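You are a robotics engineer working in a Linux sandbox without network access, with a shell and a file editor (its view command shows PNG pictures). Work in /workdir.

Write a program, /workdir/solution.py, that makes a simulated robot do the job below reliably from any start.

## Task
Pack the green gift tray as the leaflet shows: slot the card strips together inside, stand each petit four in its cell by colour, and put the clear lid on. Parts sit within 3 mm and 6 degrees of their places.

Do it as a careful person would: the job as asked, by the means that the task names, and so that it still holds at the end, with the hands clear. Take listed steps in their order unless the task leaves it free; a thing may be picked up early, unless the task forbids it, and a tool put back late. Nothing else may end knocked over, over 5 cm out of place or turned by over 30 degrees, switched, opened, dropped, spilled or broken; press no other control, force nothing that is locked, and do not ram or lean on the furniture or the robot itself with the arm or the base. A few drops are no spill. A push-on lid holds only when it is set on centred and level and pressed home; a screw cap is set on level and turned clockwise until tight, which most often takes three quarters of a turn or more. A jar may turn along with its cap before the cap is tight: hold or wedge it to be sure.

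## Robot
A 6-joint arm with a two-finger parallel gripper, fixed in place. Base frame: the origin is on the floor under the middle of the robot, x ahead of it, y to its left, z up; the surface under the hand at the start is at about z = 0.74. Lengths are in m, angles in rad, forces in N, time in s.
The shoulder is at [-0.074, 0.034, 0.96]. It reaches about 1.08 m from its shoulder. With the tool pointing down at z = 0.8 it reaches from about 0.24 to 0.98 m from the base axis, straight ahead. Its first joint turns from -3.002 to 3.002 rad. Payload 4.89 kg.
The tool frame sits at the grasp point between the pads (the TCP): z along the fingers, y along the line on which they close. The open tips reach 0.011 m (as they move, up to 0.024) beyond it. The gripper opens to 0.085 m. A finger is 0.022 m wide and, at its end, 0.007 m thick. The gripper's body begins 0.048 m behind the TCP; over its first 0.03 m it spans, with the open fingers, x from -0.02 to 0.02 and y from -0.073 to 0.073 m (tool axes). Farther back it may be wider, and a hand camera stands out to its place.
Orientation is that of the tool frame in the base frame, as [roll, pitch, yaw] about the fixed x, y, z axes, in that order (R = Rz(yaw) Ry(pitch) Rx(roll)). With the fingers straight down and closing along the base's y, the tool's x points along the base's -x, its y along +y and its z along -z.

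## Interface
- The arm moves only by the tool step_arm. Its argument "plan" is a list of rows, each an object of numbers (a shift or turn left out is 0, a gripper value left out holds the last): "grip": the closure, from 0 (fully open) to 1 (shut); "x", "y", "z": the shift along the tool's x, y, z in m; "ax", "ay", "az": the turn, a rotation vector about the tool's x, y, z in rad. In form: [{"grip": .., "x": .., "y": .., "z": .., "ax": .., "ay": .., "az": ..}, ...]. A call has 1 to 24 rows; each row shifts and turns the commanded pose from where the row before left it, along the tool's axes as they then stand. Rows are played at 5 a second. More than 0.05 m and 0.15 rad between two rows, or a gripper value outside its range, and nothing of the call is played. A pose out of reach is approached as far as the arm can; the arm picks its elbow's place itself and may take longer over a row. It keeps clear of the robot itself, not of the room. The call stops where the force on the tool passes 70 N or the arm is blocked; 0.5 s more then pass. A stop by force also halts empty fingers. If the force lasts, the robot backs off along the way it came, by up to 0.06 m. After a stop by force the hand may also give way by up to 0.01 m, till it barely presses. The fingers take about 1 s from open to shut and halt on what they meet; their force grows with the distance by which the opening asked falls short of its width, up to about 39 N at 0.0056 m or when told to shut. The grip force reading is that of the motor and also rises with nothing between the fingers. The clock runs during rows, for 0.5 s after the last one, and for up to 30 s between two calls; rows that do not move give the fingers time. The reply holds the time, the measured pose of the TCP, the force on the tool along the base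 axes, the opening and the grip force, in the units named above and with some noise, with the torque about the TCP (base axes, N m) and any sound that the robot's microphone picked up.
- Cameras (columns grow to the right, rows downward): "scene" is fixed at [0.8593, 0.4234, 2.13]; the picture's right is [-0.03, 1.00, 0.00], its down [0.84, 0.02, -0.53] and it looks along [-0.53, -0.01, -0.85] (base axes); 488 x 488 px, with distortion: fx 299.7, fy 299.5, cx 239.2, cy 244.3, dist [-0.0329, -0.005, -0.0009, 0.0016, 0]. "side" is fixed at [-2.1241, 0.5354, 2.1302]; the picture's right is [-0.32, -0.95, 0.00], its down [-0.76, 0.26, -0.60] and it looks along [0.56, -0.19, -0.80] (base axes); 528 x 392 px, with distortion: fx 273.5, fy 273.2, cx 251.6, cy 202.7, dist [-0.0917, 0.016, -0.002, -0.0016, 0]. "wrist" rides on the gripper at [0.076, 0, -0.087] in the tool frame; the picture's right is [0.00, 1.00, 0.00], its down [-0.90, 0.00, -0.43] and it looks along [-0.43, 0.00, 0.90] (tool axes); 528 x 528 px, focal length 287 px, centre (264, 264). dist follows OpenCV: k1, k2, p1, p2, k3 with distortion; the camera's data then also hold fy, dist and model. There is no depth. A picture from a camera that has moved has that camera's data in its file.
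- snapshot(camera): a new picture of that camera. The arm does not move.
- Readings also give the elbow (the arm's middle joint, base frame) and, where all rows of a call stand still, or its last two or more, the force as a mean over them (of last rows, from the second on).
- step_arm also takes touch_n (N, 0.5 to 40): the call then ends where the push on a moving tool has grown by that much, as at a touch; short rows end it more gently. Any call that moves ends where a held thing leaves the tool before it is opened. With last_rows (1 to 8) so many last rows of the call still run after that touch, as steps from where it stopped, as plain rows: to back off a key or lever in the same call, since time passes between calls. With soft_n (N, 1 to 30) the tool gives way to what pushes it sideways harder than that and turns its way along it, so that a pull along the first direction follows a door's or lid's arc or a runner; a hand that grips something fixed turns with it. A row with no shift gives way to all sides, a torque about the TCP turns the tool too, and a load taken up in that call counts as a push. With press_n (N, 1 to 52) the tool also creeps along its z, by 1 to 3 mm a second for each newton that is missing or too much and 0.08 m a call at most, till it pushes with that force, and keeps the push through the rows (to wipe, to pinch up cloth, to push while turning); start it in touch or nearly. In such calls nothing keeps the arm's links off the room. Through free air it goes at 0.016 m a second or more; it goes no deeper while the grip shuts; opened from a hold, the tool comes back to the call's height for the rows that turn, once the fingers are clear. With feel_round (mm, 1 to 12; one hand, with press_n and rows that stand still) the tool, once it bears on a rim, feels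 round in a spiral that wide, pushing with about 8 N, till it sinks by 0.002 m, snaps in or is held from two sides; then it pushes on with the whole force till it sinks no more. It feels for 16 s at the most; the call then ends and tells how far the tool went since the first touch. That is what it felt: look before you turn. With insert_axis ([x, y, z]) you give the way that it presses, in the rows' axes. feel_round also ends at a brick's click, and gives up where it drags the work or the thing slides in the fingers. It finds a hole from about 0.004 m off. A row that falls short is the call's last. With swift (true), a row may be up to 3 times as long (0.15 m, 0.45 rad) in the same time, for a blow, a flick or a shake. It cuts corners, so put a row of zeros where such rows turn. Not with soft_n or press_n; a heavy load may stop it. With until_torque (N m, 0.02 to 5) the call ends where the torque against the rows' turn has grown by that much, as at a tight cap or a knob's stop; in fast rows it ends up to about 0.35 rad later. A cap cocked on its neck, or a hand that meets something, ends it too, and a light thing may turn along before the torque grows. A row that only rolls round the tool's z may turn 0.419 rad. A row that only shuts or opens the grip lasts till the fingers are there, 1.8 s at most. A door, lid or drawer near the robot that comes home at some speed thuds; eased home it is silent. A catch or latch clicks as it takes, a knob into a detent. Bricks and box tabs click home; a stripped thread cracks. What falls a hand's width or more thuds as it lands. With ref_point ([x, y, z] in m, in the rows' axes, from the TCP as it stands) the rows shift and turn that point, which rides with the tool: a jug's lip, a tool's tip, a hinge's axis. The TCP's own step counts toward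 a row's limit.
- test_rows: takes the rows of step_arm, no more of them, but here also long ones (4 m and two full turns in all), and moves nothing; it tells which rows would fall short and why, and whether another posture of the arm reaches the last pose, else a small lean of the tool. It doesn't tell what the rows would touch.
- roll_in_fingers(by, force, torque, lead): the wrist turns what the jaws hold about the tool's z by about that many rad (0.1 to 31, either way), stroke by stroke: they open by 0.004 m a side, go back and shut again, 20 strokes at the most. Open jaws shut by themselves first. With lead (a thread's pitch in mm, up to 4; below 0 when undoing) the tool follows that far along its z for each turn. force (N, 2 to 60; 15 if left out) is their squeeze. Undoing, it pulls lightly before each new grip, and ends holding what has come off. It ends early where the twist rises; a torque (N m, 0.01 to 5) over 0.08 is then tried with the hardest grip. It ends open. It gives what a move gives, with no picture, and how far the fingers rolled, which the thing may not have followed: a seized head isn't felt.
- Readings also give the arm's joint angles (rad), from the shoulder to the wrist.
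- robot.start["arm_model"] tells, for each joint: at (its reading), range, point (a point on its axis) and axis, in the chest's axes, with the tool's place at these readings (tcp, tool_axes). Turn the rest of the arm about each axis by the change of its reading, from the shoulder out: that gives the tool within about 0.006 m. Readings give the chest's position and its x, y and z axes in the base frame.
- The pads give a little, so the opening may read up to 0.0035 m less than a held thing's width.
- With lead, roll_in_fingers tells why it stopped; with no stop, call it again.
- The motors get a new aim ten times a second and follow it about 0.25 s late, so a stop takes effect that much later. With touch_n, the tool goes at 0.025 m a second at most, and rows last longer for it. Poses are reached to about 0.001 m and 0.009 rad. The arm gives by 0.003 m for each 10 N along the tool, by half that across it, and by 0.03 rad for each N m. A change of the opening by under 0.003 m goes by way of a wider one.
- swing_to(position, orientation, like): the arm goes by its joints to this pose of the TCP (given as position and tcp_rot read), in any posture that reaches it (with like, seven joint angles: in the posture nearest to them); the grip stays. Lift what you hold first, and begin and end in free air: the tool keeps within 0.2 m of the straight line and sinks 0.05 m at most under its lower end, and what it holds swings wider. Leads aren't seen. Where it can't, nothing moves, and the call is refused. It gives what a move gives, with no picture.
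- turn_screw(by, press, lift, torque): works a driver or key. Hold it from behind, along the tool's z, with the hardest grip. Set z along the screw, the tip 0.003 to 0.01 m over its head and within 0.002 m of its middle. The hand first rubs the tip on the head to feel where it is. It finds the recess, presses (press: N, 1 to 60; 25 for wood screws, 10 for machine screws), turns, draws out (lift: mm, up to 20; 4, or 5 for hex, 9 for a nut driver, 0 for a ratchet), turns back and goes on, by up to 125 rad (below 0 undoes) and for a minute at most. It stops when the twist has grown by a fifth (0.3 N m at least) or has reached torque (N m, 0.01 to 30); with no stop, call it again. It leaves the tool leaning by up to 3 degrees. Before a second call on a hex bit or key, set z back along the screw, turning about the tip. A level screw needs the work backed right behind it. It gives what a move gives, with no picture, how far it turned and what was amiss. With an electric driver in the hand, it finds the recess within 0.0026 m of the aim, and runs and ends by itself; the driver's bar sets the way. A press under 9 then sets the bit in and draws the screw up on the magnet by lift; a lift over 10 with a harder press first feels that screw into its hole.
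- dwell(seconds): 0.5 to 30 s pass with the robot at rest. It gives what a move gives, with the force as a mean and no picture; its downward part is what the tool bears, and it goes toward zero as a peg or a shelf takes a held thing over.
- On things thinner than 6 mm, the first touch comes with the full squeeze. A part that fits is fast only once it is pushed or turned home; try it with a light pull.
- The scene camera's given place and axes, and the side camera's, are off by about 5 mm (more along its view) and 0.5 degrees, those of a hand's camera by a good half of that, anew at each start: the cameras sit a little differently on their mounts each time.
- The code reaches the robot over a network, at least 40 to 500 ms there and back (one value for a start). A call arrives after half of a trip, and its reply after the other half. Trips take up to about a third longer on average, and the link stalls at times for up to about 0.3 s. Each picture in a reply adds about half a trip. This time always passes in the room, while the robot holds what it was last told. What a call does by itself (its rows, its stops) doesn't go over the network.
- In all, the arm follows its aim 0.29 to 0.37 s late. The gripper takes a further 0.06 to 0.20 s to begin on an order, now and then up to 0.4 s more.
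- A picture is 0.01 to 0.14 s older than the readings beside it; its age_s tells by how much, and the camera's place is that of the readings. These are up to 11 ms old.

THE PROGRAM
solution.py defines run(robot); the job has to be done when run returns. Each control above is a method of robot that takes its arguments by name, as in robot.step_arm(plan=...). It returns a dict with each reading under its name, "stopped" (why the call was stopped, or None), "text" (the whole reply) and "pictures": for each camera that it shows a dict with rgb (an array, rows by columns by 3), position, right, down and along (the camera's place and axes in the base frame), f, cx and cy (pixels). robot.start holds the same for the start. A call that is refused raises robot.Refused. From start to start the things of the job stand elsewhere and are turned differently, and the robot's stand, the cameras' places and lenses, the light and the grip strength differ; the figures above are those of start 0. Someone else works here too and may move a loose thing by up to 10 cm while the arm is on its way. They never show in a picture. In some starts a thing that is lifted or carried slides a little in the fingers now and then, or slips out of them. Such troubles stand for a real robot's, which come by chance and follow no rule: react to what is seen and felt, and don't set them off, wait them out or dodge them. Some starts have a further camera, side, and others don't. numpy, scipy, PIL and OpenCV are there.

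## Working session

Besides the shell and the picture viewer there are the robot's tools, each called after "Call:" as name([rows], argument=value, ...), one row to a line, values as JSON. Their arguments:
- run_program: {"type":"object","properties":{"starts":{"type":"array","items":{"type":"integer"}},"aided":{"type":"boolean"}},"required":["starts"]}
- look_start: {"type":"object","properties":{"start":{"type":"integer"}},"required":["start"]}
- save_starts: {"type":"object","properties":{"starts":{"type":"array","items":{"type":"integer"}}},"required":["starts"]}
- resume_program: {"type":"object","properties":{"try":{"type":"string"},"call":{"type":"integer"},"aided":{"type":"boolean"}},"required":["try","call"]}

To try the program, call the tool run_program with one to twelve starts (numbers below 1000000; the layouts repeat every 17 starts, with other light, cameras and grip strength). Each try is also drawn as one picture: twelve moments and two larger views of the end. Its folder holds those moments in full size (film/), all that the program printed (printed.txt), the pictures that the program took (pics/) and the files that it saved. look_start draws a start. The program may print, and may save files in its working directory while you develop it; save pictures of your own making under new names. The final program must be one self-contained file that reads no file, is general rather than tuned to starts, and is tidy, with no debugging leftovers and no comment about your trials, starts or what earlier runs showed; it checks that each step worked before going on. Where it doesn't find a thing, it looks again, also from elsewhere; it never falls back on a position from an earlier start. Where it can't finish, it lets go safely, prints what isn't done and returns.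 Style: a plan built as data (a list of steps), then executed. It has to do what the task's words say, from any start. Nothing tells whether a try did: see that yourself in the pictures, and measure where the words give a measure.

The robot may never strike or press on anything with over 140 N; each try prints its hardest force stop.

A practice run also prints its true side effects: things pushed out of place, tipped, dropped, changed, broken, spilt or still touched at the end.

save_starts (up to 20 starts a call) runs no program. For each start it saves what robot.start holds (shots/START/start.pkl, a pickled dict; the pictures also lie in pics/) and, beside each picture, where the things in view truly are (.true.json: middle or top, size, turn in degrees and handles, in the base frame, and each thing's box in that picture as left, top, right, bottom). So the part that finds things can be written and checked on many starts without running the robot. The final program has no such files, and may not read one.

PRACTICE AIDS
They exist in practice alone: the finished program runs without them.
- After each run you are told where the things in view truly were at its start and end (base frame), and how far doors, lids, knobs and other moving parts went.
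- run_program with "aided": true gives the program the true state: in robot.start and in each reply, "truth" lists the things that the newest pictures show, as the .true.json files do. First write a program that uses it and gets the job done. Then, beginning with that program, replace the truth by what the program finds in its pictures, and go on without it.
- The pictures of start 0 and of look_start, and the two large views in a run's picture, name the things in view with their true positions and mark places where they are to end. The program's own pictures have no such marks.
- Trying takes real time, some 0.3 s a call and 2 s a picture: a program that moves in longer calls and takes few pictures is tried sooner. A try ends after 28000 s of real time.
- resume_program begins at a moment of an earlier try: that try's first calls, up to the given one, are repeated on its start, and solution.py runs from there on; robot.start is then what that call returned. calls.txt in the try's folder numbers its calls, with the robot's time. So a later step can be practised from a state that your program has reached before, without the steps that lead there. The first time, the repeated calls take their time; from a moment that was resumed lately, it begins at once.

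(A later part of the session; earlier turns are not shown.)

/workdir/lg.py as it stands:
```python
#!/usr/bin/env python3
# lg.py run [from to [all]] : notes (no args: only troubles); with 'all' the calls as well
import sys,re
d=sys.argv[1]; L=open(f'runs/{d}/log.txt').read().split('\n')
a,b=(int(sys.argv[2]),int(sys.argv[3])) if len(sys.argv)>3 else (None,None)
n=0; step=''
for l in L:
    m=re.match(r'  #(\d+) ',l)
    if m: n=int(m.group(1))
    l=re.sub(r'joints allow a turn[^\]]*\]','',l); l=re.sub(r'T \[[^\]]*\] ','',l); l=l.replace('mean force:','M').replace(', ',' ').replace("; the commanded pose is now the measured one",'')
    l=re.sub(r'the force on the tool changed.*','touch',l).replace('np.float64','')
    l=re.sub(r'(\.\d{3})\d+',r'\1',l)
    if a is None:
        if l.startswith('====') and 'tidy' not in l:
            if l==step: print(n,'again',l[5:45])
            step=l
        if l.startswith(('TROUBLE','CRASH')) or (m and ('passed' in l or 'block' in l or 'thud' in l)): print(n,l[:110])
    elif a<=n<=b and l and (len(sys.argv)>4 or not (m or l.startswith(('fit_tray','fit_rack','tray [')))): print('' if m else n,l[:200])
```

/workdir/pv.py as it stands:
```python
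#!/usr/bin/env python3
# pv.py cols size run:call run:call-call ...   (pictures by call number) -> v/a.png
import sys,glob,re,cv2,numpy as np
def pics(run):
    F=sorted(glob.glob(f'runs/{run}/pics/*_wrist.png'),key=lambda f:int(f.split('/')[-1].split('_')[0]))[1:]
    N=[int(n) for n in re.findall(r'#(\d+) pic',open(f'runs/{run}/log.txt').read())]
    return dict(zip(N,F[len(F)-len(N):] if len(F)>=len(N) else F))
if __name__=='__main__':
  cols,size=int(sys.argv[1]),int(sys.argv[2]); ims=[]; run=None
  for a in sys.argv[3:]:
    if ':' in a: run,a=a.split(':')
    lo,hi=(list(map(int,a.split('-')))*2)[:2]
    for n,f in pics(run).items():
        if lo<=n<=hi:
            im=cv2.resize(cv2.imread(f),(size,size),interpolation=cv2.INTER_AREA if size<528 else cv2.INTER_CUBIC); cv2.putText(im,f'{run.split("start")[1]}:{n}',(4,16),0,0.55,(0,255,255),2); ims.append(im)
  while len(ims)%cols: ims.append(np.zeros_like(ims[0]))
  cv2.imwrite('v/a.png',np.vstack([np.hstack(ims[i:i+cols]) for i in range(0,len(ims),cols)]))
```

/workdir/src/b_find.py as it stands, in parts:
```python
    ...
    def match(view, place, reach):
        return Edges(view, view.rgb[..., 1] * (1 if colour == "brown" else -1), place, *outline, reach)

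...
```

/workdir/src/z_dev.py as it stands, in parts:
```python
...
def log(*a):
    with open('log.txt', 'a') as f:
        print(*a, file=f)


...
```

```bash
cd /workdir; sed -n 1,340p src/d_job.py
```

```text
# ---------------------------------------------------------------- the job

# Views of the tray for checking the camera: (ahead of its middle, height, quarter turns, pitch).
CALIBRATION_VIEWS = [(0.09, 0.82, -1, 0), (0, 0.91, -1, 0), (0, 1.05, 0, 0), (-0.1, 0.87, 0, -0.35),
                     (0.02, 0.88, 0, 0.35), (0, 0.91, 1, 0), (0.09, 0.82, 1, 0)]
STRIP_GRIP = {"long": (-0.045, 0, 0.0085), "short": (0.027, 0, 0.0085)}     # the TCP from a strip's place
SPARE_SPOT = (0.0, -0.135)            # bare table beside the rack, in the rack's axes
BENCH_SPOTS = [(-0.05, -0.01), (0.03, -0.01), (0.11, -0.01)]                # on the empty rack


def strip_block(kind, strip):
    return Block(strip, (STRIP_LENGTH[kind] / 2, 0), STRIP_THICKNESS / 2)


def cake_block(cake):
    return Block(raised(cake, 0.002), (0, 0), CAKE_WIDTH / 2 + 0.0005)


class Workplace:
    """What is known of the table, how to look at it, and how to take hold of things."""

    def __init__(self, robot):
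        self.arm = Arm(robot)
        self.tray = self.rack = self.lid = None
        self.racked = []              # (kind, place) of the strips that stand in the rack
        self.slotted = {}             # (kind, x) of the strips in the tray: how far each is twisted
        self.loose = []               # (colour, place) of the upright petits fours outside the tray
        self.cells = {}               # as read_cells gives them
        self.held = None              # the kind of thing in the hand, and the pose in that thing's axes
        self.lost = None              # the kind of thing that went astray, and about where

    # ------------------------------------------------------------ what stands where

    def slot(self, kind, x):
        return within(self.tray, x, 0, GRID_TOP, 0 if kind == "long" else QUARTER)

    def standing_strips(self):
        slotted = [(kind, within(self.slot(kind, x), 0, 0, 0, twist)) for (kind, x), twist in self.slotted.items()]
        return [strip_block(*strip) for strip in self.racked + slotted]

    def standing_cakes(self):
        packed = [(found[0], within(self.tray, *cell + found[1], FLOOR + CAKE_HEIGHT))
                  for cell, found in self.cells.items() if found]
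        return self.loose + packed

    def blocks(self, but=None):
        """Everything that the hand must keep clear of, but a petit four at a given place."""
        walls = [Block(within(self.tray, *side * way * (TRAY_HALF + 0.0015), WALL[:, 1].max()), TRAY_HALF * way[::-1], 0.0015)
                 for way in np.eye(2) for side in (-1, 1)]
        cakes = [cake_block(cake) for _, cake in self.standing_cakes() if but is None or apart(cake, but) > 0.015]
        return walls + cakes + self.standing_strips() + [
            Block(place_at(TABLE_MIDDLE, TABLE), (2, 2), 0), Block(raised(self.tray, FLOOR), TRAY_HALF + 0.009, 0),
            Block(raised(self.rack, RACK_HEIGHT), RACK_HALF, 0), Block(self.lid, LID_HALF, 0),
            Block(raised(self.lid, KNOT_HEIGHT), BOW_HALF, 0)]

    def on_rack(self, place):
        return box(*to_local(self.rack, place[:3])[:2], *RACK_HALF)

    def cell_of(self, place):
        x, y, _ = to_local(self.tray, place[:3])
        return next((cell for cell in CELLS if box(x - cell[0], y - cell[1], CELL / 2 + 0.001, CELL / 2 + 0.001)), None)

    # ------------------------------------------------------------ looking

    def look_from(self, pose, stride=0.04):
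        self.arm.travel(self.arm.leaning_out(pose), stride)
        return self.arm.look()

    def look_down(self, position, height):
        return self.look_from(place_at(position, height, self.arm.polar(position)[1]))

    def survey(self, lean=-0.1):
        """Look over the table from high up, for the rough places of everything."""
        arm, views = self.arm, []
        arm.rise(1.0, 0.04)
        if not self.held:
            arm.grip(FULL_OPENING)
        for bearing in np.radians([85, 47, 12]):
            arm.travel(place_at(arm.pivot, 1.18, bearing, lean, ahead=0.5))
            views.append(arm.look())
        for name, find in (("tray", find_tray), ("rack", find_rack), ("lid", find_lid)):
            before = getattr(self, name)
            place = before if self.held and self.held[0] == name else find(views, TABLE_MIDDLE, 0.7)
            if place is None:
                if lean < -0.2:
                    raise Trouble(f"the {name} is nowhere to be seen")
                return self.survey(lean - 0.12)
            if name == "tray" and before is not None:
                place[3] = nearest_turn(place[3], before[3])
            setattr(self, name, place)
        self.loose = []
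        for view in views:
            self.note_cakes(view, TABLE_MIDDLE, 0.7, forget=0)
        log('survey', mm(self.tray), mm(self.rack), mm(self.lid), [(c, mm(p[:2])) for c, p in self.loose])  #DBG
        return views

    def note_cakes(self, view, centre, half, forget=0.03):
        """Take note of the upright petits fours round a position, and forget any that are gone from it."""
        self.loose = [(colour, cake) for colour, cake in self.loose if apart(cake, centre) > forget]
        found = find_cakes(view, place_at(centre, TABLE + 0.002 + CAKE_HEIGHT), (half, half))
        found = [cake for cake in found if not self.on_rack(cake[1]) and self.cell_of(cake[1]) is None]
        if not self.racked and apart(centre, self.rack) < half + 0.15:
            found += find_cakes(view, raised(self.rack, RACK_HEIGHT + CAKE_HEIGHT), RACK_HALF)
        for colour, cake in found:
            self.loose = [other for other in self.loose if apart(other[1], cake) > 0.028] + [(colour, cake)]

    def look_at_tray(self, pose_for, stride=0.04):
        """A view from the pose that pose_for() gives for the tray's place, once that place is confirmed."""
        for attempt in range(4):
            view = self.look_from(pose_for(), stride)
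            tray = fit_tray(view, self.tray)
            log('tray', None if tray is None else mm((tray - self.tray)[[0, 1, 3]]))  #DBG
            if tray is not None and apart(tray, self.tray) < 0.006 and abs(tray[3] - self.tray[3]) < 0.05:
                self.tray = tray
                return view
            if tray is None:
                view = self.look_from(place_at(self.tray, 1.0 + 0.03 * attempt, self.tray[3] + QUARTER), stride)
                rough = find_tray([view], self.tray, 0.35)
                if rough is None:
                    self.survey()
                    continue
                rough[3] = nearest_turn(rough[3], self.tray[3])
                tray = fit_tray(view, rough)
                tray = rough if tray is None else tray
            self.tray = tray
        raise Trouble("the tray is not clearly seen")

    def inspect(self):
        """Look at what is in the tray."""
        view = self.look_at_tray(lambda: place_at(self.tray, 0.93, self.tray[3] + QUARTER))
        for kind, x in self.slotted:
            self.note_strip(view, kind, x)
        self.cells = read_cells(view, self.tray)
        log('inspect', mm(list(self.slotted.values())), {(round(c[0] / CELL + 2.5), int(c[1] > 0)): f and (f[0][0], mm(f[1])) for c, f in self.cells.items()})  #DBG
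        return view

    def note_strip(self, view, kind, x):
        seen = fit_line(view, self.slot(kind, x), STRIP_LENGTH[kind] / 2, 0.014)
        log('  line', kind, None if seen is None else mm(relative(self.slot(kind, x), seen)[[1, 3]])) if (kind, x) not in self.slotted else 0  #DBG
        if seen is not None and apart(seen, self.slot(kind, x)) < 0.003:
            self.slotted[kind, x] = relative(self.slot(kind, x), seen)[3]

    def look_at_rack(self):
        for _ in range(2):
            view = self.look_from(place_at(self.rack, 1.05, self.rack[3], ahead=0.02))
            rough = find_rack([view], self.rack, 0.35)
            rack = None if rough is None else fit_rack(view, rough)
            if rack is not None:
                self.rack, self.racked = rack, find_strips(view, rack)
                log('rack', mm(rack[[0, 1, 3]]), ''.join(k[0] for k, _ in self.racked))  #DBG
                return
            self.survey()
        raise Trouble("the rack is not clearly seen")

    def known_things(self, kind):
        return self.standing_strips() if kind in STRIP_LENGTH else [cake_block(c) for _, c in self.standing_cakes()]

    def search(self, kinds, near):
        """The kind and rough place of a fallen thing: round a position first, then anywhere; or None."""
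        self.arm.grip(FULL_OPENING)
        for look, centre, reach in ((lambda: [self.look_down(near, 1.0)], near, 0.25), (self.survey, TABLE_MIDDLE, 0.65)):
            fits = [(kind, *fit_fallen([view], kind, self.known_things(kind), centre, reach))
                    for view in look() for kind in kinds]
            kind, place, score = max(fits, key=lambda fit: fit[2])
            log('search', kind, mm(place), score)  #DBG
            if score > 0.06:
                return kind, place
        return None

    def locate(self, kinds, near):
        """The kind and exact place of a fallen thing, from three sides."""
        self.arm.grip(FULL_OPENING)
        bearing, height = self.arm.polar(near)[1], 0.93 if "long" in kinds else 0.85
        views = [self.look_from(place_at(near, height, bearing + turn, ahead=-0.02)) for turn in (2.1, 0, -2.1)]
        reach = 0.12 if "long" in kinds else 0.04
        fits = [(kind, *fit_fallen(views, kind, self.known_things(kind), near, reach)) for kind in kinds]
        kind, place, score = max(fits, key=lambda fit: fit[2])
        log('locate', kind, mm(place[:3]), np.degrees(place[3:]).round().tolist(), 'up', axes_of(place)[:, 2].round(2).tolist(), score)  #DBG
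        if score < 0.05:
            raise Trouble("what has fallen is not clearly seen")
        return kind, place

    # ------------------------------------------------------------ taking and letting go

    def take(self, kind, thing, grip, lift=0.02):
        """Come down along the fingers onto a thing, grip it, check the grip and lift."""
        arm, up = self.arm, axes_of(grip.pose)[:, 2]
        beyond = 0.003 * grip.lands
        arm.grip(grip.opening)
        arm.travel(within(grip.pose, 0, 0, 0.028), exact=True)
        left = arm.feel(-up * (0.028 + beyond), 2.5, 0.002 if grip.lands else 0.005)
        log('take', kind, mm(grip.pose), grip.opening, 'left', mm(left))  #DBG
        if left > 0.002 + 2 * beyond:
            raise Trouble("the fingers met something on the way down")
        self.shut(kind, thing, grip)
        arm.move(raised(arm.aim, lift), 0.005)

    def shut(self, kind, thing, grip):
        arm = self.arm
        arm.grip(0)
        if not max(grip.width - 0.004, 0.001) < arm.opening < grip.width + 0.003:
            arm.grip(grip.opening)
            raise Trouble(f"the fingers did not get the {kind} one")
        self.held = kind, relative(squared(relative(arm.pose, thing)), np.zeros(6))

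    def holding_at(self, place):
        """The pose that brings the held thing to a place."""
        return within(place, *self.held[1])

    def held_place(self, pose):
        return within(pose, *relative(self.held[1], np.zeros(6)))

    def check_hold(self):
        if self.arm.opening < 0.001:
            raise Trouble("the held thing has slipped out")

    def set_down(self, pose, leeway=0.008):
        """Carry the held thing to a pose and lower it till it stands."""
        self.arm.travel(raised(pose, 0.02), 0.03, exact=True)
        left = self.arm.feel(-UP * (0.02 + leeway), 2, 0.002)
        log('set_down', mm(left - leeway))  #DBG
        self.check_hold()

    def let_go(self, margin=0.01):
        self.check_hold()
        self.arm.grip(self.arm.opening + margin)
        self.held = None
        self.arm.move(raised(self.arm.aim, 0.04), 0.01)


class Job(Workplace):
    """The steps that pack the tray, each with its test, and the ways to put right what went wrong."""

    calibrated = closed = False
    lid_home = None

    # ------------------------------------------------------------ getting ready

    def is_calibrated(self):
        return self.calibrated

    def calibrate(self):
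        """Find everything, then how the camera sits on its mount from views all round the tray."""
        self.survey()
        self.look_at_tray(lambda: place_at(self.tray, 1.05, self.tray[3] + QUARTER))
        views = [self.look_from(place_at(self.tray, height, self.tray[3] + QUARTER * (1 + turn), pitch, ahead))
                 for ahead, height, turn, pitch in CALIBRATION_VIEWS]
        mount, tray, worst = fit_mount(views, self.tray)
        log('mount', mm(mount), mm(tray), worst)  #DBG
        if worst > 0.8:
            raise Trouble("the views of the tray do not agree")
        self.arm.mount, self.tray, self.calibrated = mount, tray, True

    def tidy(self):
        """After a trouble: free the hand, and see to whatever has gone astray."""
        arm = self.arm
        if self.held and arm.opening < 0.001:
            self.lost, self.held = (self.held[0], self.held_place(arm.aim)), None
        arm.rise(TRAVEL_HEIGHT)
        if self.held:
            kind = self.held[0]
            (self.put_lid_back if kind == "lid" else self.lay_strip_aside if kind in STRIP_LENGTH else self.bench_cake)()
        if self.lost and self.lost[0] not in STRIP_LENGTH:
            (kind, near), self.lost = self.lost, None
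            self.retrieve_lid(near) if kind == "lid" else self.retrieve_cake(kind, near)

    # ------------------------------------------------------------ the strips

    def is_slotted(self, kind, x):
        return abs(self.slotted.get((kind, x), np.inf)) < 0.06

    def slot_strip(self, kind, x):
        if (kind, x) in self.slotted:
            return self.straighten(kind, x)
        self.take_strip(kind)
        short_of = self.lower_strip(kind, x)
        for _ in range(2):
            if short_of > 0.008:
                self.regrip_strip()
                short_of = self.lower_strip(kind, x)
        if short_of > 0.008:
            raise Trouble("the strip does not go in")
        self.let_go()
        self.lost = kind, self.slot(kind, x)
        if abs(short_of) > 0.002:
            self.press_home(kind, x)
        self.note_strip(self.inspect(), kind, x)
        if (kind, x) not in self.slotted:
            raise Trouble("the strip is not seen in its place")
        self.lost = None

    def strip_grip(self, kind, strip):
        return Grip(within(strip, *STRIP_GRIP[kind]), 0.014, STRIP_THICKNESS)

    def take_strip(self, kind):
        """Take a strip that has gone astray, else the nearest one in the rack."""
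        self.look_at_rack()
        strips = [place for other, place in self.racked if other == kind]
        wanted = sum(other == kind and (other, x) not in self.slotted for other, x in STRIPS)
        if len(strips) < wanted:
            found = self.search([kind], self.lost[1] if self.lost else (self.rack + self.tray) / 2)
            if found:
                return self.pick_up_strip(*found)
        if not strips:
            raise Trouble(f"no {kind} strip is to be seen")
        strip = min(strips, key=lambda place: self.arm.polar(place)[0])
        view = self.look_from(raised(self.strip_grip(kind, strip).pose, 0.08))
        piece = STRIP_GRIP[kind][0] - STRIP_GRIP["short"][0]
        seen = fit_line(view, within(strip, piece), STRIP_LENGTH["short"] / 2, 0.01)
        seen = None if seen is None else fit_end(view, within(seen, -piece), kind)
        if seen is None:
            raise Trouble("the strip is not where it was")
        self.take(kind, seen, self.strip_grip(kind, seen))
        self.racked = [other for other in self.racked if other[1] is not strip]

    def lower_strip(self, kind, x):
        """Lower the held strip into its place; tells how far short of the floor it stopped."""
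        arm = self.arm
        view = self.look_at_tray(lambda: raised(self.holding_at(self.slot(kind, x)), 0.075), 0.03)
        self.check_hold()
        seen = fit_end(view, self.held_place(view.pose), kind)
        if seen is None:
            return np.inf
        self.held = kind, relative(seen, view.pose)
        arm.move(raised(self.holding_at(self.slot(kind, x)), 0.032), 0.02, exact=True)
        short_of = arm.feel(-UP * 0.035, 5, 0.002) - 0.003
        log('short_of', mm(short_of))  #DBG
        return short_of

    def press_home(self, kind, x):
        """Push a strip down with the shut fingers, and feel that it is down."""
        self.arm.grip(0)
        self.arm.move(raised(self.slot(kind, x), tip_reach(0) + 0.016), 0.01, exact=True)
        high = self.arm.feel(-UP * 0.02, 5, 0.002) - 0.004
        log('press_home', mm(high))  #DBG
        if abs(high) > 0.0025:
            raise Trouble("the strip does not go home")
```

```bash
cd /workdir; sed -n 341,680p src/d_job.py; ls runs
```

```text
    def straighten(self, kind, x):
        """Turn a twisted strip square by shutting the fingers on its end, just over the wall."""
        end = STRIP_LENGTH[kind] / 2
        opening = 2 * abs(self.slotted[kind, x]) * end + 0.01
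        pose = within(self.slot(kind, x), -end - 0.004, 0, tip_reach(0) - 0.004)
        self.arm.grip(opening)
        self.arm.travel(raised(pose, 0.02), exact=True)
        if not self.arm.feel(-UP * 0.02, 2):
            self.arm.grip(0)
            self.arm.grip(0.008)
        self.inspect()

    def regrip_strip(self):
        """Stand the held strip on the table, loosen the fingers, and grip it anew in the usual way."""
        arm, kind = self.arm, self.held[0]
        self.set_down(self.holding_at(within(self.rack, *SPARE_SPOT, STRIP_HEIGHT)), 0.012)
        strip = self.held_place(arm.aim)
        strip = place_at(strip, TABLE + STRIP_HEIGHT, strip[3])
        arm.grip(0.007)
        self.held, self.lost = None, (kind, strip)
        grip = self.strip_grip(kind, strip)
        arm.move(grip.pose, 0.006)
        self.shut(kind, strip, grip)

    def lay_strip_aside(self):
        """Lay the held strip flat on the table beside the rack."""
        kind, spot = self.held[0], within(self.rack, *SPARE_SPOT)
        pose = self.held[1]
        self.set_down(within(spot, pose[0], 0, tip_reach(0) + 0.012, 0, 0, -0.3), 0.012)
        self.let_go(0.04)
        self.lost = kind, spot

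    def pick_up_strip(self, kind, strip):
        """Get a fallen strip into the hand by its upper edge, standing it up against the rack if need be."""
        for _ in range(6):
            self.lost = kind, strip
            _, strip = self.locate([kind], strip)
            blocks, bearing, upright = self.blocks(), self.arm.polar(strip)[1], axes_of(strip)[2, 2] > 0
            pinch = best_grip(face_grips(kind, strip, 1 if upright else -1, bearing), blocks)
            across = best_grip(edge_grips(kind, strip), blocks)
            if pinch and (upright or not across):
                turn = nearest_turn(0, relative(strip, pinch.pose)[3])
                self.take(kind, within(strip, 0, 0, STRIP_HEIGHT / 2, turn), pinch)
                if upright:
                    return self.regrip_strip()
                self.lay_strip_aside()
                strip = self.lost[1]
            elif across:
                self.take(kind, strip, across)
                strip = self.tip_strip_up()
            else:
                raise Trouble("there is no room to grip the fallen strip")
        raise Trouble("the fallen strip does not stand up")

    def tip_strip_up(self):
        """Let the strip, held flat, tip over the rack's side so that it leans there with one end free."""
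        kind, pose = self.held
        along = STRIP_LENGTH[kind] / 2 - RACK_HALF[0] - (0.033 if kind == "short" else 0.045)
        strip = within(self.rack, along, -RACK_HALF[1] - 0.0035, RACK_HEIGHT + STRIP_THICKNESS / 2)
        ahead = -to_local(pose, np.zeros(3))[0]
        self.set_down(within(strip, ahead, 0, tip_reach(STRIP_HEIGHT) - 0.001))
        self.let_go(0.012)
        return strip

    # ------------------------------------------------------------ the petits fours

    def is_filled(self, cell):
        found = self.cells.get(cell)
        return bool(found) and found[0] == CELLS[cell] and np.hypot(*found[1]) < 0.002

    def fill_cell(self, cell):
        colour, middle = CELLS[cell], within(self.tray, *cell, FLOOR + CAKE_HEIGHT)
        if cell not in self.cells:
            self.take_cake(colour, self.choose_cake(colour))
            self.lower_cake(cell)
        elif self.cells[cell] and self.cells[cell][0] == colour:
            self.take_cake(colour, within(middle, *self.cells[cell][1]), lift=0.0015)
            self.arm.move(raised(self.holding_at(place_at(middle, middle[2], self.held_place(self.arm.aim)[3])), 0.0008), 0.002, exact=True)
            self.let_go(0.008)
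        else:
            del self.cells[cell]
            self.right_cake(CAKE_COLOURS, middle)
        self.inspect()

    def spare_cakes(self, colour):
        """The upright petits fours of a colour that are not in a cell of that colour, those in the tray first."""
        cakes = [cake for other, cake in self.standing_cakes() if other == colour != CELLS.get(self.cell_of(cake))]
        return sorted(cakes, key=lambda cake: (self.cell_of(cake) is None, self.arm.polar(cake)[0]))

    def choose_cake(self, colour):
        if not self.spare_cakes(colour):
            self.survey()
        if not self.spare_cakes(colour):
            found = self.search([colour], self.tray)
            if found:
                self.right_cake([colour], found[1])
        if not self.spare_cakes(colour):
            raise Trouble(f"no {colour} petit four is to be seen")
        return self.spare_cakes(colour)[0]

    def take_cake(self, colour, cake, lift=0.02):
        arm, cell = self.arm, self.cell_of(cake)
        arm.grip(0.046)
        bearing = arm.polar(cake)[1]
        views = [self.look_from(place_at(cake, 0.9, bearing, ahead=0.02))]
        if cell is None:
            self.note_cakes(views[0], cake, 0.16)
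            cake = min((c for other, c in self.loose if other == colour), key=lambda c: apart(c, cake), default=None)
            if cake is None or apart(cake, views[0].pose) > 0.12:
                raise Trouble("the petit four is not where it was")
        views.append(self.look_from(place_at(cake, 0.83, bearing, ahead=-0.01)))
        seen = fit_ring(views, colour, place_at(cake, cake[2]), 0.005)
        log('ring', colour, None if seen is None else mm(seen[:3]), fit_ring.last)  #DBG
        if seen is None:
            self.loose = [other for other in self.loose if other[1] is not cake]
            self.lost = colour, cake
            raise Trouble("the petit four is not clearly seen")
        if cell is not None:
            seen[2] = TABLE + FLOOR + CAKE_HEIGHT
        grip = self.cake_grip(raised(seen, -CAKE_HEIGHT / 2))
        self.take(colour, place_at(seen, seen[2], grip.pose[3]), grip, lift)
        self.loose = [other for other in self.loose if apart(other[1], seen) > 0.02]
        self.cells.pop(cell, None)

    def cake_grip(self, middle):
        arm = self.arm
        grips = [grip._replace(pose=arm.leaning_out(grip.pose, tip_reach(grip.width)))
                 for grip in cake_grips(middle[:3], axes_of(middle)[:, 2], arm.polar(middle)[1])]
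        grip = best_grip(grips, self.blocks(but=middle))
        if grip is None:
            raise Trouble("there is no room to grip the petit four")
        return grip

    def lower_cake(self, cell):
        """Bring the held petit four down into a cell as far as the fingers can go, and let it go."""
        arm, colour = self.arm, self.held[0]

        def goal():
            return self.holding_at(within(self.tray, *cell, FLOOR + CAKE_HEIGHT, QUARTER))

        view = self.look_at_tray(lambda: raised(goal(), 0.075), 0.03)
        self.check_hold()
        expected = self.held_place(view.pose)
        found = [cake for other, cake in find_cakes(view, expected, (0.028, 0.028)) if other == colour]
        seen = fit_ring([view], colour, found[0] if found else expected, 0.003, 0.15)
        log('in hand', len(found), None if seen is None else mm(relative(expected, seen)), fit_ring.last)  #DBG
        if seen is not None:
            if abs(relative(expected, seen)[4]) < 0.1:
                seen = fit_ring([view], colour, within(expected, *to_local(expected, seen[:3])), 0.002)
            log('  level', None if seen is None else mm(relative(expected, seen)), fit_ring.last)  #DBG
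            if seen is not None:
                self.held = colour, relative(seen, view.pose)
        pose = goal()
        tips = to_base(pose, hand_points(CAKE_WIDTH))[:, 2].min()
        pose = raised(pose, max(TABLE + GRID_TOP + 0.001 - tips, 0))
        above = goal()[2] + STRIP_HEIGHT + 0.005 - pose[2]
        arm.move(raised(pose, above), 0.02, exact=True)
        left = arm.feel(-UP * above, 2, 0.003)
        log('lower', mm(left), 'drop', mm(pose[2] - goal()[2]))  #DBG
        if left > 0.005:
            raise Trouble("the petit four met something on the way down")
        self.let_go(0.008)

    def retrieve_cake(self, colour, near):
        """Find a petit four that has gone astray, and have it stand upright."""
        self.inspect()
        self.note_cakes(self.look_down(near, 0.98), near, 0.25, forget=0.1)
        if sum(other == colour for other, _ in self.standing_cakes()) < list(CELLS.values()).count(colour):
            found = self.search([colour], near)
            if found:
                self.right_cake([colour], found[1])
                self.inspect()

    def right_cake(self, colours, near):
        """Take a fallen petit four to the empty rack and turn it there till it stands upright."""
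        self.look_at_rack()
        for _ in range(6):
            colour, middle = self.locate(colours, near)
            axis, colours = axes_of(middle)[:, 2], [colour]
            ahead = self.rack[3] + QUARTER
            on_bench = self.on_rack(middle) and abs(to_local(self.rack, middle[:3])[1]) < 0.05
            if on_bench and axis[2] > 0.9:
                self.loose.append((colour, place_at(middle, TABLE + RACK_HEIGHT + CAKE_HEIGHT)))
                return
            if on_bench and (axis[2] < -0.9 or np.cos(heading(axis) - ahead) > 0.8):
                near = self.turn_cake(colour, middle, ahead if axis[2] < -0.9 else heading(axis))
            else:
                self.take(colour, within(middle, 0, 0, CAKE_HEIGHT / 2), self.cake_grip(middle))
                near = self.bench_cake()
        raise Trouble("the petit four does not stand up")

    def bench_cake(self):
        """Put the held petit four on the empty rack, its top toward the tray's side if it lies."""
        arm, colour = self.arm, self.held[0]
        spots = [within(self.rack, *spot, RACK_HEIGHT + CAKE_HEIGHT / 2) for spot in BENCH_SPOTS]
        spot = max(spots, key=lambda s: min([0.06] + [apart(s, cake) for _, cake in self.loose]))
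        axis = axes_of(self.held_place(arm.aim))[:, 2]
        yaw = self.rack[3] + (0 if abs(axis[2]) > 0.95 else nearest_turn(QUARTER + arm.aim[3] - heading(axis), 0, 2 * np.pi))
        pose = place_at((0, 0), 0, yaw, arm.aim[4])
        pose[:3] = spot[:3] - within(self.held_place(pose), 0, 0, -CAKE_HEIGHT / 2)[:3]
        self.set_down(pose)
        self.let_go()
        if axis[2] > 0.95:
            self.loose.append((colour, raised(spot, CAKE_HEIGHT / 2)))
        return spot

    def turn_cake(self, colour, middle, yaw):
        """Grip a petit four with the hand leaning one way and set it down leaning the other."""
        middle = place_at(middle, TABLE + RACK_HEIGHT + CAKE_WIDTH / 2)
        start, end = (within(place_at(middle, middle[2], yaw, pitch), 0, 0, tip_reach(CAKE_WIDTH) - 0.005)
                      for pitch in (0.96, -0.44))
        self.take(colour, within(start, 0, 0, -0.004), Grip(start, 0.046, CAKE_WIDTH))
        self.arm.move(raised(end, 0.02), 0.01)
        self.set_down(end)
        self.let_go()
        return middle

    # ------------------------------------------------------------ the lid

    def is_closed(self):
        return self.closed

    def take_lid(self, near, tilt_spread=FIXED):
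        arm = self.arm
        arm.grip(0.04)
        rough = find_lid([self.look_down(near, 1.0)], near, 0.3)
        if rough is None:
            self.survey()
            rough = self.lid
        views = [self.look_from(place_at(rough, height, rough[3], ahead=ahead)) for height, ahead in ((0.96, 0.06), (0.88, -0.01))]
        askew = tilt_spread > FIXED
        lid = fit_lid(views, rough, 0.02 if askew else FIXED, tilt_spread)
        log('lid', mm(rough), mm(lid))  #DBG
        if lid is None:
            raise Trouble("the lid is not clearly seen")
        if not askew:
            self.lid = lid
        self.take("lid", lid, Grip(within(lid, 0, 0, tip_reach(KNOT_WIDTH) + 0.0026), 0.038, KNOT_WIDTH))
        arm.rise(0.88)

    def close_lid(self):
        arm = self.arm
        self.take_lid(self.lid)

        def seat():
            return place_at(self.tray, TABLE + FLOOR + LID_HEIGHT, self.tray[3])

        for _ in range(3):
            view = self.look_at_tray(lambda: within(self.holding_at(seat()), -0.03, 0, 0.075), 0.03)
            self.check_hold()
            expected = self.held_place(view.pose)
            seen = fit_lid([view], expected, 0.002)
            log('lid in hand', None if seen is None else mm(relative(expected, seen)))  #DBG
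            if seen is not None:
                self.held = "lid", relative(seen, view.pose)
            arm.move(raised(self.holding_at(seat()), 0.04), 0.02, exact=True)
            short_of = arm.feel(-UP * 0.046, 6, 0.002) - 0.006
            log('lid short_of', mm(short_of))  #DBG
            if short_of < 0.005:
                break
            arm.rise(0.88, 0.01)
        else:
            raise Trouble("the lid does not go on")
        arm.feel(-UP * 0.008, 18, 0.001)
        self.let_go(0.016)
        self.lost = "lid", seat()
        views = [self.look_from(place_at(self.tray, height, self.tray[3], ahead=ahead)) for height, ahead in ((0.88, -0.02), (0.96, 0.06))]
        lid, tray = fit_lid(views, seat(), 0.005, 0.05), fit_tray(views[0], self.tray)
        self.tray = self.tray if tray is None else tray
        log('lid end', None if lid is None else mm(relative(seat(), lid)))  #DBG
        if lid is None or (np.abs(relative(seat(), lid)) > [0.003, 0.003, 0.002, 0.03, 1, 0.04]).any():
            raise Trouble("the lid does not sit right")
        self.lost, self.closed = None, True

    def put_lid_back(self):
        self.arm.rise(0.88)
        self.arm.travel(raised(self.holding_at(self.lid), 0.075), 0.03)
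        self.set_down(self.holding_at(self.lid))
        self.let_go(0.016)
        self.inspect()

    def retrieve_lid(self, near):
        self.lost = "lid", near
        self.take_lid(near, tilt_spread=0.2)
        self.lost = None
        self.put_lid_back()


# ---------------------------------------------------------------- the plan

Step = namedtuple("Step", "what is_done do arguments")
MOST_TRIES = 8


def make_plan():
    """The steps in the leaflet's order."""
    plan = [Step("find the parts and check the camera", Job.is_calibrated, Job.calibrate, ())]
    plan += [Step(f"slot in the {kind} strip at {1000 * x:.0f} mm", Job.is_slotted, Job.slot_strip, (kind, x))
             for kind, x in STRIPS]
    plan += [Step(f"stand a {colour} petit four at ({1000 * cell[0]:.0f}, {1000 * cell[1]:.0f}) mm",
                  Job.is_filled, Job.fill_cell, (cell,))
             for colour in CAKE_COLOURS for cell in CELLS if CELLS[cell] == colour]
    return plan + [Step("put the lid on", Job.is_closed, Job.close_lid, ())]


def run(robot):
    """Keep doing the plan's first open step, tidying up after any trouble, till none is open."""
    robot = Recorder(robot)  #DBG
    job, plan = Job(robot), make_plan()
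    tries = dict.fromkeys(plan, 0)
    troubled = False
    while True:
        open_steps = [step for step in plan if not step.is_done(job, *step.arguments)]
        if not open_steps or tries[open_steps[0]] >= MOST_TRIES:
            break
        step = open_steps[0]
        try:
            if troubled:
                log('==== tidy')  #DBG
                job.tidy()
                troubled = False
            else:
                log('====', step.what)  #DBG
                tries[step] += 1
                step.do(job, *step.arguments)
        except (Trouble, robot.Refused) as trouble:
            log('TROUBLE', trouble)  #DBG
            tries[step] += troubled
            troubled = True
        except Exception:  #DBG
            import traceback; log('CRASH', traceback.format_exc()); print(traceback.format_exc()); break  #DBG
    if open_steps:
        job.arm.grip(job.arm.opening + 0.01)
        print("Not done:", "; ".join(step.what for step in open_steps))
    job.arm.rise(1.0, 0.04)
    print('tries', {s.what[:40]: n for s, n in tries.items() if n > 1})  #DBG
002_start1
003_start15
004_start15
005_start15
006_start0
006_start1
006_start2
006_start3
007_start10
007_start11
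007_start12
007_start13
007_start14
007_start16
007_start4
007_start5
007_start6
007_start7
007_start8
007_start9
008_start14
009_start4
009_start9
010_start0
010_start1
010_start2
010_start3
010_start4
010_start9
011_start0
011_start18
011_start21
011_start26
```

```bash
cd /workdir; for s in 0 21 26; do echo "== $s"; ./lg.py 011_start$s | awk '{printf "%s | ", $0} END {print ""}' | sed 's/petit four/pf/g; s/again stand a/ag/g; s/TROUBLE/T/g' | cut -c1-2500; done; nproc
```

```text
== 0
149 ag brown pf at (-24 24) mm | 160 T the fingers did not get the brown one | 161 ag brown pf at (-24 24) mm | 171 T the fingers did not get the brown one | 172 ag brown pf at (-24 24) mm | 182 T the fingers did not get the brown one | 183 ag brown pf at (-24 24) mm | 188 T the pf is not clearly seen | 193 ag brown pf at (-24 24) mm | 
== 21
242 T what has fallen is not clearly seen | 242 ag brown pf at (-120 -24) m | 269 T the tray is not clearly seen | 274 ag brown pf at (-120 -24) m | 303 ag brown pf at (-120 -24) m | 325 T the pf is not clearly seen | 331 ag brown pf at (24 -24) mm | 351 ag brown pf at (24 -24) mm | 388 ag pink pf at (-72 24) mm | 398 T the fingers did not get the pink one | 399 ag pink pf at (-72 24) mm | 410 T the fingers did not get the pink one | 411 ag pink pf at (-72 24) mm | 422 T the fingers did not get the pink one | 423 ag pink pf at (-72 24) mm | 447 again slot in the short strip at -96 mm | 475 T the fingers did not get the pink one | 476 ag pink pf at (-72 24) mm | 486 T the fingers did not get the pink one | 487 ag pink pf at (-72 24) mm | 543 T what has fallen is not clearly seen | 543 ag pink pf at (-72 -24) mm | 563 ag pink pf at (-72 -24) mm | 574 T the fingers did not get the pink one | 575 ag pink pf at (-72 -24) mm | 644 T the fingers did not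 get the pink one | 645 ag pink pf at (72 -24) mm | 717 ag green pf at (-24 -24) mm | 728 T the fingers did not get the green one | 729 ag green pf at (-24 -24) mm | 765 ag green pf at (120 -24) mm | 776 T the fingers did not get the green one | 778 ag green pf at (120 -24) mm | 783 T the pf is not clearly seen | 789 ag green pf at (120 -24) mm | 799 T the fingers did not get the green one | 800 ag green pf at (120 -24) mm | 810 T the fingers met something on the way down | 811 ag green pf at (120 -24) mm | 
== 26
194 T what has fallen is not clearly seen | 194 ag brown pf at (-120 -24) m | 282 T what has fallen is not clearly seen | 282 ag pink pf at (-72 -24) mm | 321 ag pink pf at (72 -24) mm | 331 T the fingers did not get the pink one | 332 ag pink pf at (72 -24) mm | 342 T the fingers did not get the pink one | 343 ag pink pf at (72 -24) mm | 354 T the fingers did not get the pink one | 355 ag pink pf at (72 -24) mm | 365 T the fingers did not get the pink one | 367 ag pink pf at (72 -24) mm | 372 T the pf is not clearly seen | 403 T the fingers did not get the pink one | 404 ag pink pf at (72 -24) mm | 
2
```

```bash
cd /workdir; ./lg.py 011_start0 135 200 all | cut -c1-170 | head -70
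```

```text
   #135 t286.8 n6  [95.7 792.2 831.4] [-3.138 -0.002 -1.618] F [-0.1 0.1 0.2] w 0.046 0.0 M [0.11 -0.04 -0.14]
   #136 pic
136 ring brown [95.7 802.2 775.7] 1.0
   #137 t289.1 n3  [95.7 792.2 831.5] [-3.138 -0.002 -1.618] F [0.3 0.3 -0.7] w 0.043 0.1 M [-0.11 0.12 -0.01]
   #138 t290.7 n3  [95.5 801.3 812.9] [-3.138 -0.002 -1.618] F [0.8 0.3 -0.2] w 0.043 0.0 M [0.0 0.34 -0.14]
   #139 t292.8 n6 {'touch_n': 2.5} [96.5 801.7 784.8] [-3.138 -0.002 -1.618] F [-0.1 0.2 -0.7] w 0.043 0.1 
139 take brown [95.7 802.2 784.8 1526.3 0.0 0.0] 0.044 left 0.0
   #140 t295.0 n3  [96.5 801.7 785.1] [-3.138 -0.002 -1.618] F [-0.2 0.1 -0.1] w 0.031 38.8 M [-0.24 0.1 0.15]
   #141 t297.3 n7  [96.4 801.5 804.5] [-3.138 -0.002 -1.618] F [0.5 -0.1 -0.3] w 0.031 39.0 M [0.06 -0.05 0.14]
   #142 t301.9 n18  [373.4 605.3 859.6] [-3.14 -0.003 -2.59] F [0.2 1.2 -0.8] w 0.031 38.8 M [0.4 -0.59 0.0]
   #143 pic
143 fit_tray 0.81 76 120
143 tray [-0.2 -0.1 0.3]
143 in hand 1 [0.2 -0.0 -0.7 -0.1 -25.8 0.0] 1.0
143   level [-0.2 -0.0 -0.2 -0.0 -0.0 0.0] 0.986
   #144 t304.3 n5  [373.6 605.6 815.3] [-3.14 -0.003 -2.59] F [-0.8 0.4 0.4] w 0.031 39.5 M [-0.11 0.11 -0.15]
   #145 t306.7 n7 {'touch_n': 2} [374.5 605.6 794.6] [-3.14 -0.003 -2.59] F [-0.8 0.9 -0.3] w 0.031 38.8 
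145 lower 0.0 drop 10.4
   #146 t308.6 n3  [374.4 605.7 794.8] [-3.14 -0.003 -2.59] F [0.2 0.0 -0.5] w 0.039 0.2 M [-0.04 0.23 0.0]
   #147 t311.0 n7  [374.3 605.5 834.9] [-3.14 -0.003 -2.59] F [-0.1 0.0 -0.3] w 0.039 0.0 M [0.05 0.16 -0.14]
   #148 t313.3 n7  [366.2 573.2 930.3] [3.142 0.0 -2.59] F [0.4 0.3 -0.3] w 0.039 0.0 M [-0.36 -0.38 0.35]
   #149 pic
149 fit_tray 0.84 85 131
149 tray [0.2 0.3 -0.6]
149 inspect [-0.3 -7.4 1.7 -2.9 1.2 -4.7] {(2 1): ('b' [2.0 1.2])}
149 ==== stand a brown petit four at (-24 24) mm
   #150 t315.7 n3  [366.2 573.2 930.3] [3.142 0.0 -2.59] F [-0.7 0.1 0.4] w 0.046 0.1 M [-0.01 0.11 -0.04]
   #151 t318.0 n7  [386.8 622.7 900.4] [3.138 -0.003 -2.047] F [0.6 -0.7 -0.6] w 0.046 0.0 M [0.29 0.34 -0.21]
   #152 pic
   #153 t320.6 n6  [372.0 596.3 830.5] [3.138 -0.002 -2.049] F [-0.1 0.2 0.1] w 0.046 0.1 M [-0.13 0.08 -0.49]
   #154 pic
154 ring brown [375.2 605.5 775.2] 1.0
   #155 t323.7 n3  [371.9 596.3 830.5] [3.138 -0.002 -2.049] F [0.5 0.2 -0.3] w 0.043 0.0 M [0.12 -0.06 -0.06]
   #156 t325.2 n3  [377.2 605.0 822.4] [3.138 -0.002 -2.049] F [0.6 -0.3 0.1] w 0.043 0.0 M [-0.1 0.16 -0.18]
   #157 t326.7 n3  [374.9 605.1 822.2] [3.138 -0.002 -2.047] F [0.1 0.1 0.3] w 0.043 0.0 M [-0.03 -0.22 -0.16]
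   #158 t328.8 n6 {'touch_n': 2.5} [373.9 605.2 794.5] [3.138 -0.004 -2.047] F [0.0 -0.1 0.1] w 0.043 0.1 
158 take brown [375.2 605.5 794.6 1090.9 0.0 0.0] 0.044 left 0.0
   #159 t331.3 n3  [375.2 606.1 802.7] [3.14 0.003 -2.049] F [-0.5 -1.0 14.7] w 0.0 28.8 M [-0.22 -0.85 10.25]
   #160 t333.9 n3  [375.1 606.2 801.8] [3.14 0.005 -2.049] F [0.5 0.8 -0.2] w 0.044 0.1 M [-0.14 0.06 0.23]
160 TROUBLE the fingers did not get the brown one
160 ==== tidy
   #161 t335.8 n5  [374.7 604.1 850.3] [3.14 0.003 -2.049] F [0.2 -0.3 -0.4] w 0.044 0.1 M [-0.51 0.09 0.27]
161 ==== stand a brown petit four at (-24 24) mm
   #162 t338.0 n3  [375.0 604.4 850.5] [-3.14 0.0 -2.049] F [-0.2 0.5 0.3] w 0.046 0.0 M [0.12 -0.21 -0.13]
   #163 t339.7 n4  [384.0 622.3 900.1] [-3.14 -0.001 -2.049] F [0.4 -0.2 0.3] w 0.046 0.0 M [-0.33 -0.14 0.24]
   #164 pic
   #165 t342.3 n6  [370.2 595.5 830.1] [-3.14 0.0 -2.049] F [-0.1 0.2 -0.1] w 0.046 0.0 M [0.18 0.11 -0.21]
   #166 pic
166 ring brown [375.4 606.6 775.7] 1.0
   #167 t344.6 n3  [370.2 595.4 830.2] [-3.14 0.0 -2.049] F [0.1 0.0 0.0] w 0.043 0.0 M [0.05 -0.16 0.13]
   #168 t347.0 n7  [374.6 606.3 823.1] [-3.14 0.0 -2.047] F [-0.5 -0.2 0.2] w 0.043 0.0 M [0.44 0.5 -0.2]
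   #169 t349.1 n6 {'touch_n': 2.5} [374.7 606.5 794.5] [-3.14 -0.002 -2.049] F [0.4 0.1 -0.6] w 0.043 0.1 
169 take brown [375.4 606.6 794.6 1091.4 0.0 0.0] 0.044 left 0.0
   #170 t351.5 n3  [375.3 608.0 802.7] [-3.14 0.007 -2.047] F [-1.2 0.8 15.6] w 0.000 29.0 M [-1.07 0.48 10.87]
   #171 t354.2 n3  [375.3 607.6 801.9] [-3.14 0.007 -2.047] F [-0.2 -0.3 -0.3] w 0.044 0.0 M [-0.04 -0.1 0.1]
171 TROUBLE the fingers did not get the brown one
171 ==== tidy
   #172 t356.2 n5  [375.1 606.0 849.5] [-3.141 -0.003 -2.047] F [-0.1 0.4 -1.4] w 0.044 0.0 M [-0.46 -0.38 0.05]
172 ==== stand a brown petit four at (-24 24) mm
   #173 t358.3 n3  [375.1 606.0 849.4] [-3.141 -0.003 -2.047] F [-0.9 0.5 0.6] w 0.046 0.0 M [-0.18 0.0 0.15]
   #174 t360.1 n4  [384.0 622.7 900.5] [-3.141 -0.003 -2.047] F [-1.1 0.2 0.5] w 0.046 0.0 M [-0.1 -0.12 0.49]
   #175 pic
   #176 t362.6 n6  [370.3 596.9 830.0] [-3.141 -0.003 -2.047] F [0.8 -0.3 0.7] w 0.046 0.0 M [0.01 -0.04 0.08]
   #177 pic
177 ring brown [376.1 608.1 775.1] 1.0
   #178 t365.0 n3  [370.3 597.0 830.0] [-3.141 -0.003 -2.047] F [0.2 0.4 0.0] w 0.044 0.0 M [0.0 0.0 -0.15]
   #179 t367.3 n7  [375.7 607.7 822.6] [-3.141 -0.003 -2.047] F [0.3 -0.6 0.1] w 0.044 0.1 M [-0.03 0.46 -0.39]
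   #180 t369.4 n6 {'touch_n': 2.5} [376.1 607.8 794.3] [-3.141 -0.003 -2.047] F [0.4 0.4 -0.3] w 0.044 0.1 
180 take brown [376.1 608.1 794.6 1091.5 0.0 0.0] 0.044 left 0.0
   #181 t371.6 n3  [376.2 609.2 802.7] [-3.14 0.004 -2.047] F [-1.3 0.8 16.1] w 0.0 29.1 M [-1.0 0.11 10.1]
```

```bash
cd /workdir; cat > dev/t_off.py <<'E'
import re,sys,numpy as np
for run in sys.argv[1:]:
    L=open(f'runs/{run}/log.txt').read().replace('np.float64','').split('\n'); n=0; last=None; out=[]; cells={}
    for l in L:
        m=re.match(r'  #(\d+) ',l)
        if m: n=int(m.group(1))
        if l.startswith('====') and 'petit' in l:
            x,y=map(int,re.findall(r'-?\d+',l)); cell=(round(x/48+2.5),int(y>0)); col=l.split()[3][0]
        if l.startswith('lower '): last=(n,cell,col,l.split()[1],l.split()[3])
        if l.startswith('  level'): lev=l[8:40]
        if l.startswith('inspect') and last:
            cells=eval(l[l.index('{'):]); print(run[4:],last,cells.get(last[1]),lev); last=None
E
python3 dev/t_off.py 011_start0 011_start21 011_start26; ls runs/011_start0
```

```text
start0 (145, (2, 1), 'b', '0.0', '10.4') ('b', [2.0, 1.2]) [-0.2, -0.0, -0.2, -0.0, -0.0, 0
start0 (226, (5, 1), 'b', '0.0', '10.6') ('b', [-0.2, 0.1]) [-0.0, 0.0, -0.1, -0.0, -0.0, 0.
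start0 (253, (0, 0), 'b', '0.0', '9.9') ('b', [1.0, 0.5]) [-0.1, -0.0, -0.2, -0.0, -0.0, -
start0 (273, (3, 0), 'b', '0.0', '10.9') ('b', [0.8, 1.3]) [-0.3, 0.1, 0.4, 0.0, -0.0, -0.0
start0 (292, (1, 1), 'p', '0.0', '10.8') ('p', [0.7, 0.0]) [0.2, -0.1, 0.2, -0.0, -0.0, -0.
start0 (312, (4, 1), 'p', '0.0', '11.4') ('p', [0.1, 0.6]) [-0.0, -0.2, 0.1, 0.0, 0.0, 0.0]
start0 (332, (1, 0), 'p', '0.0', '12.0') ('p', [0.9, 0.0]) [0.0, -0.1, 0.2, 0.0, 0.0, 0.0] 
start0 (351, (4, 0), 'p', '0.0', '12.2') ('p', [0.2, 0.2]) [-0.0, -0.2, 0.5, -0.0, 0.0, 0.0
start0 (371, (0, 1), 'g', '0.0', '11.1') ('g', [0.3, -1.0]) [0.5, -0.1, 0.0, 0.0, -0.0, 0.0]
start0 (389, (3, 1), 'g', '0.0', '11.0') ('g', [0.2, -1.2]) [0.1, -0.1, -0.1, -0.0, -0.0, 0.
start0 (408, (2, 0), 'g', '0.0', '12.2') ('g', [-0.5, -0.8]) [-0.0, -0.1, 1.0, -0.0, -0.0, 0.
start0 (428, (5, 0), 'g', '0.0', '11.1') ('g', [0.1, -1.5]) [0.2, -0.1, -0.5, -0.0, -0.0, 0.
start21 (211, (2, 1), 'b', '0.0', '11.3') ('b', [-0.8, -0.3]) [-0.2, -0.2, -0.4, -0.0, -0.0, -
start21 (229, (5, 1), 'b', '0.0', '11.5') ('b', [-1.5, -0.2]) [-0.3, -0.2, -0.1, 0.0, -0.0, -0
start21 (299, (0, 0), 'b', '0.0', '11.8') ('b', [-1.2, 2.3]) [-0.4, -0.2, 0.4, -0.0, -0.0, -0
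start21 (347, (3, 0), 'b', '0.0', '12.7') ('b', [-2.2, 0.3]) [-0.1, -0.2, 0.1, 0.0, -0.0, 0.0
start21 (384, (1, 1), 'p', '0.0', '14.1') ('p', [-0.7, -2.0]) [-0.1, -0.3, 0.4, 0.0, -0.0, 0.0
start21 (530, (4, 1), 'p', '0.0', '10.8') ('p', [-0.4, -0.9]) [-0.0, -0.3, 0.3, -0.0, -0.0, -0
start21 (559, (1, 0), 'p', '0.0', '11.9') ('p', [2.1, -1.2]) [-0.3, -0.2, 0.3, -0.0, -0.0, -0
start21 (609, (4, 0), 'p', '0.0', '12.4') ('p', [-1.2, 1.6]) [-0.1, -0.3, 0.7, -0.0, -0.0, 0.
start21 (629, (0, 1), 'g', '0.0', '10.9') ('g', [-0.5, -2.9]) [0.1, -0.3, -0.1, -0.0, -0.0, 0.
start21 (693, (3, 1), 'g', '0.0', '13.2') ('g', [-0.0, -1.7]) [-0.1, -0.3, 0.1, 0.0, -0.0, -0.
start21 (713, (2, 0), 'g', '0.0', '10.3') ('g', [-1.4, -1.9]) [0.2, -0.3, -0.6, -0.0, -0.0, 0.
start21 (761, (5, 0), 'g', '0.0', '11.2') ('g', [-2.2, -0.2]) [-0.2, -0.3, 0.0, -0.0, -0.0, 0.
start26 (160, (2, 1), 'b', '0.0', '10.5') ('b', [-1.5, 0.5]) [-0.4, -0.1, -0.2, 0.0, -0.0, 0.
start26 (181, (5, 1), 'b', '0.0', '9.1') ('b', [0.5, 1.0]) [0.2, -0.1, -1.0, 0.0, -0.0, 0.0
start26 (208, (0, 0), 'b', '0.0', '10.9') ('b', [-1.0, 0.6]) [-0.4, -0.1, 0.6, 0.0, -0.0, 0.0
start26 (229, (3, 0), 'b', '0.0', '11.6') ('b', [-0.0, 0.4]) [-0.2, -0.0, -0.5, -0.0, -0.0, -
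start26 (249, (1, 1), 'p', '0.0', '11.6') ('p', [-0.2, 0.5]) [-0.1, -0.2, -0.2, 0.0, 0.0, 0.0
start26 (269, (4, 1), 'p', '0.0', '10.4') ('p', [-0.1, 0.7]) [0.4, -0.2, -0.5, 0.0, -0.0, 0.0
start26 (298, (1, 0), 'p', '0.0', '10.6') ('p', [0.3, -0.6]) [0.3, -0.2, -0.7, -0.0, -0.0, 0.
start26 (317, (4, 0), 'p', '0.0', '10.2') ('p', [-2.0, -0.6]) [-0.2, -0.2, -0.3, -0.0, 0.0, 0.
start26 (434, (0, 1), 'g', '0.0', '10.7') ('g', [-0.4, 0.2]) [0.1, -0.1, 0.1, -0.0, -0.0, -0.
start26 (453, (3, 1), 'g', '0.0', '10.0') ('g', [-0.9, -0.0]) [0.2, -0.1, -0.3, 0.0, -0.0, -0.
start26 (472, (2, 0), 'g', '0.0', '11.5') ('g', [0.0, 0.5]) [-0.5, -0.2, 0.6, -0.0, -0.0, 0.
start26 (491, (5, 0), 'g', '0.0', '11.7') ('g', [0.1, 2.0]) [-0.4, -0.1, 0.9, 0.0, -0.0, -0.
calls.txt
film
film.png
log.txt
pics
printed.txt
solution.py
start.pkl
```

```bash
cd /workdir; grep -n -i "cake" dev/src_v1/d_job.py | head -40; grep -h -E "^(lower|cell|placed|drop|offset|check)" runs/010_start0/log.txt | head -30 | cut -c1-150
```

```text
5:def clearance(centre, yaw, cakes, boxes):
9:    room = [np.hypot(*(outline - other)[:, :2].T).min() - CAKE_WIDTH / 2 for other in cakes]
20:        self.cakes = []
34:        self.cakes = []
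37:            self.note_cakes(find_cakes(view, np.median(patches, 0), 0.45), 0.03)
38:        log('survey', self.tray, self.rack, self.lid, [(c, mm(p)) for c, p in self.cakes])  #DBG
40:    def note_cakes(self, found, same=0.02):
42:            self.cakes = [cake for cake in self.cakes if apart(cake[1], ring) > same] + [(colour, ring)]
117:    def stand_cake(self, colour, x, y):
119:        loose = [ring for c, ring in self.cakes if c == colour
129:        found = find_cakes(high, ring, 0.15)
130:        self.cakes = [cake for cake in self.cakes if apart(cake[1], ring) > 0.02]
131:        self.note_cakes(found)
133:        others = [r for c, r in self.cakes if apart(r, ring) > 0.02]
137:        log('cake', colour, mm(ring), 'pitch', pitch, 'turn', yaw - bearing, clearance(ring, yaw, others, boxes))  #DBG
148:        reach = tip_reach(CAKE_WIDTH)
153:        arm.grip(CAKE_WIDTH - 0.004)
156:        self.cakes = [cake for cake in self.cakes if apart(cake[1], ring) > 0.02]
231:    plan += [(f"stand a {colour} petit four in row {row + 1}, cell {k + 1}", Job.stand_cake,
```

```bash
cd /workdir; ./pv.py 3 528 011_start0:143 149 154 011_start21:384-389 ; ./lg.py 011_start21 380 390 | cut -c1-200
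```

```text
381 in hand 1 [0.1 -0.3 0.2 -0.0 -6.6 0.0] 0.986
381   level [-0.1 -0.3 0.4 0.0 -0.0 0.0] 0.986
384 lower 0.0 drop 14.1
388 inspect [-1.2 16.7 -4.6 -5.7 -1.0 -2.9] {(1 1): ('p' [-0.7 -2.0]) (2 1): ('b' [-0.8 -0.4]) (5 1): ('b' [-1.3 -0.3]) (0 0): ('b' [-0.5 -0.2]) (3 0): ('b' [-0.5 0.5])}
388 ==== stand a pink petit four at (-72 24) mm
```

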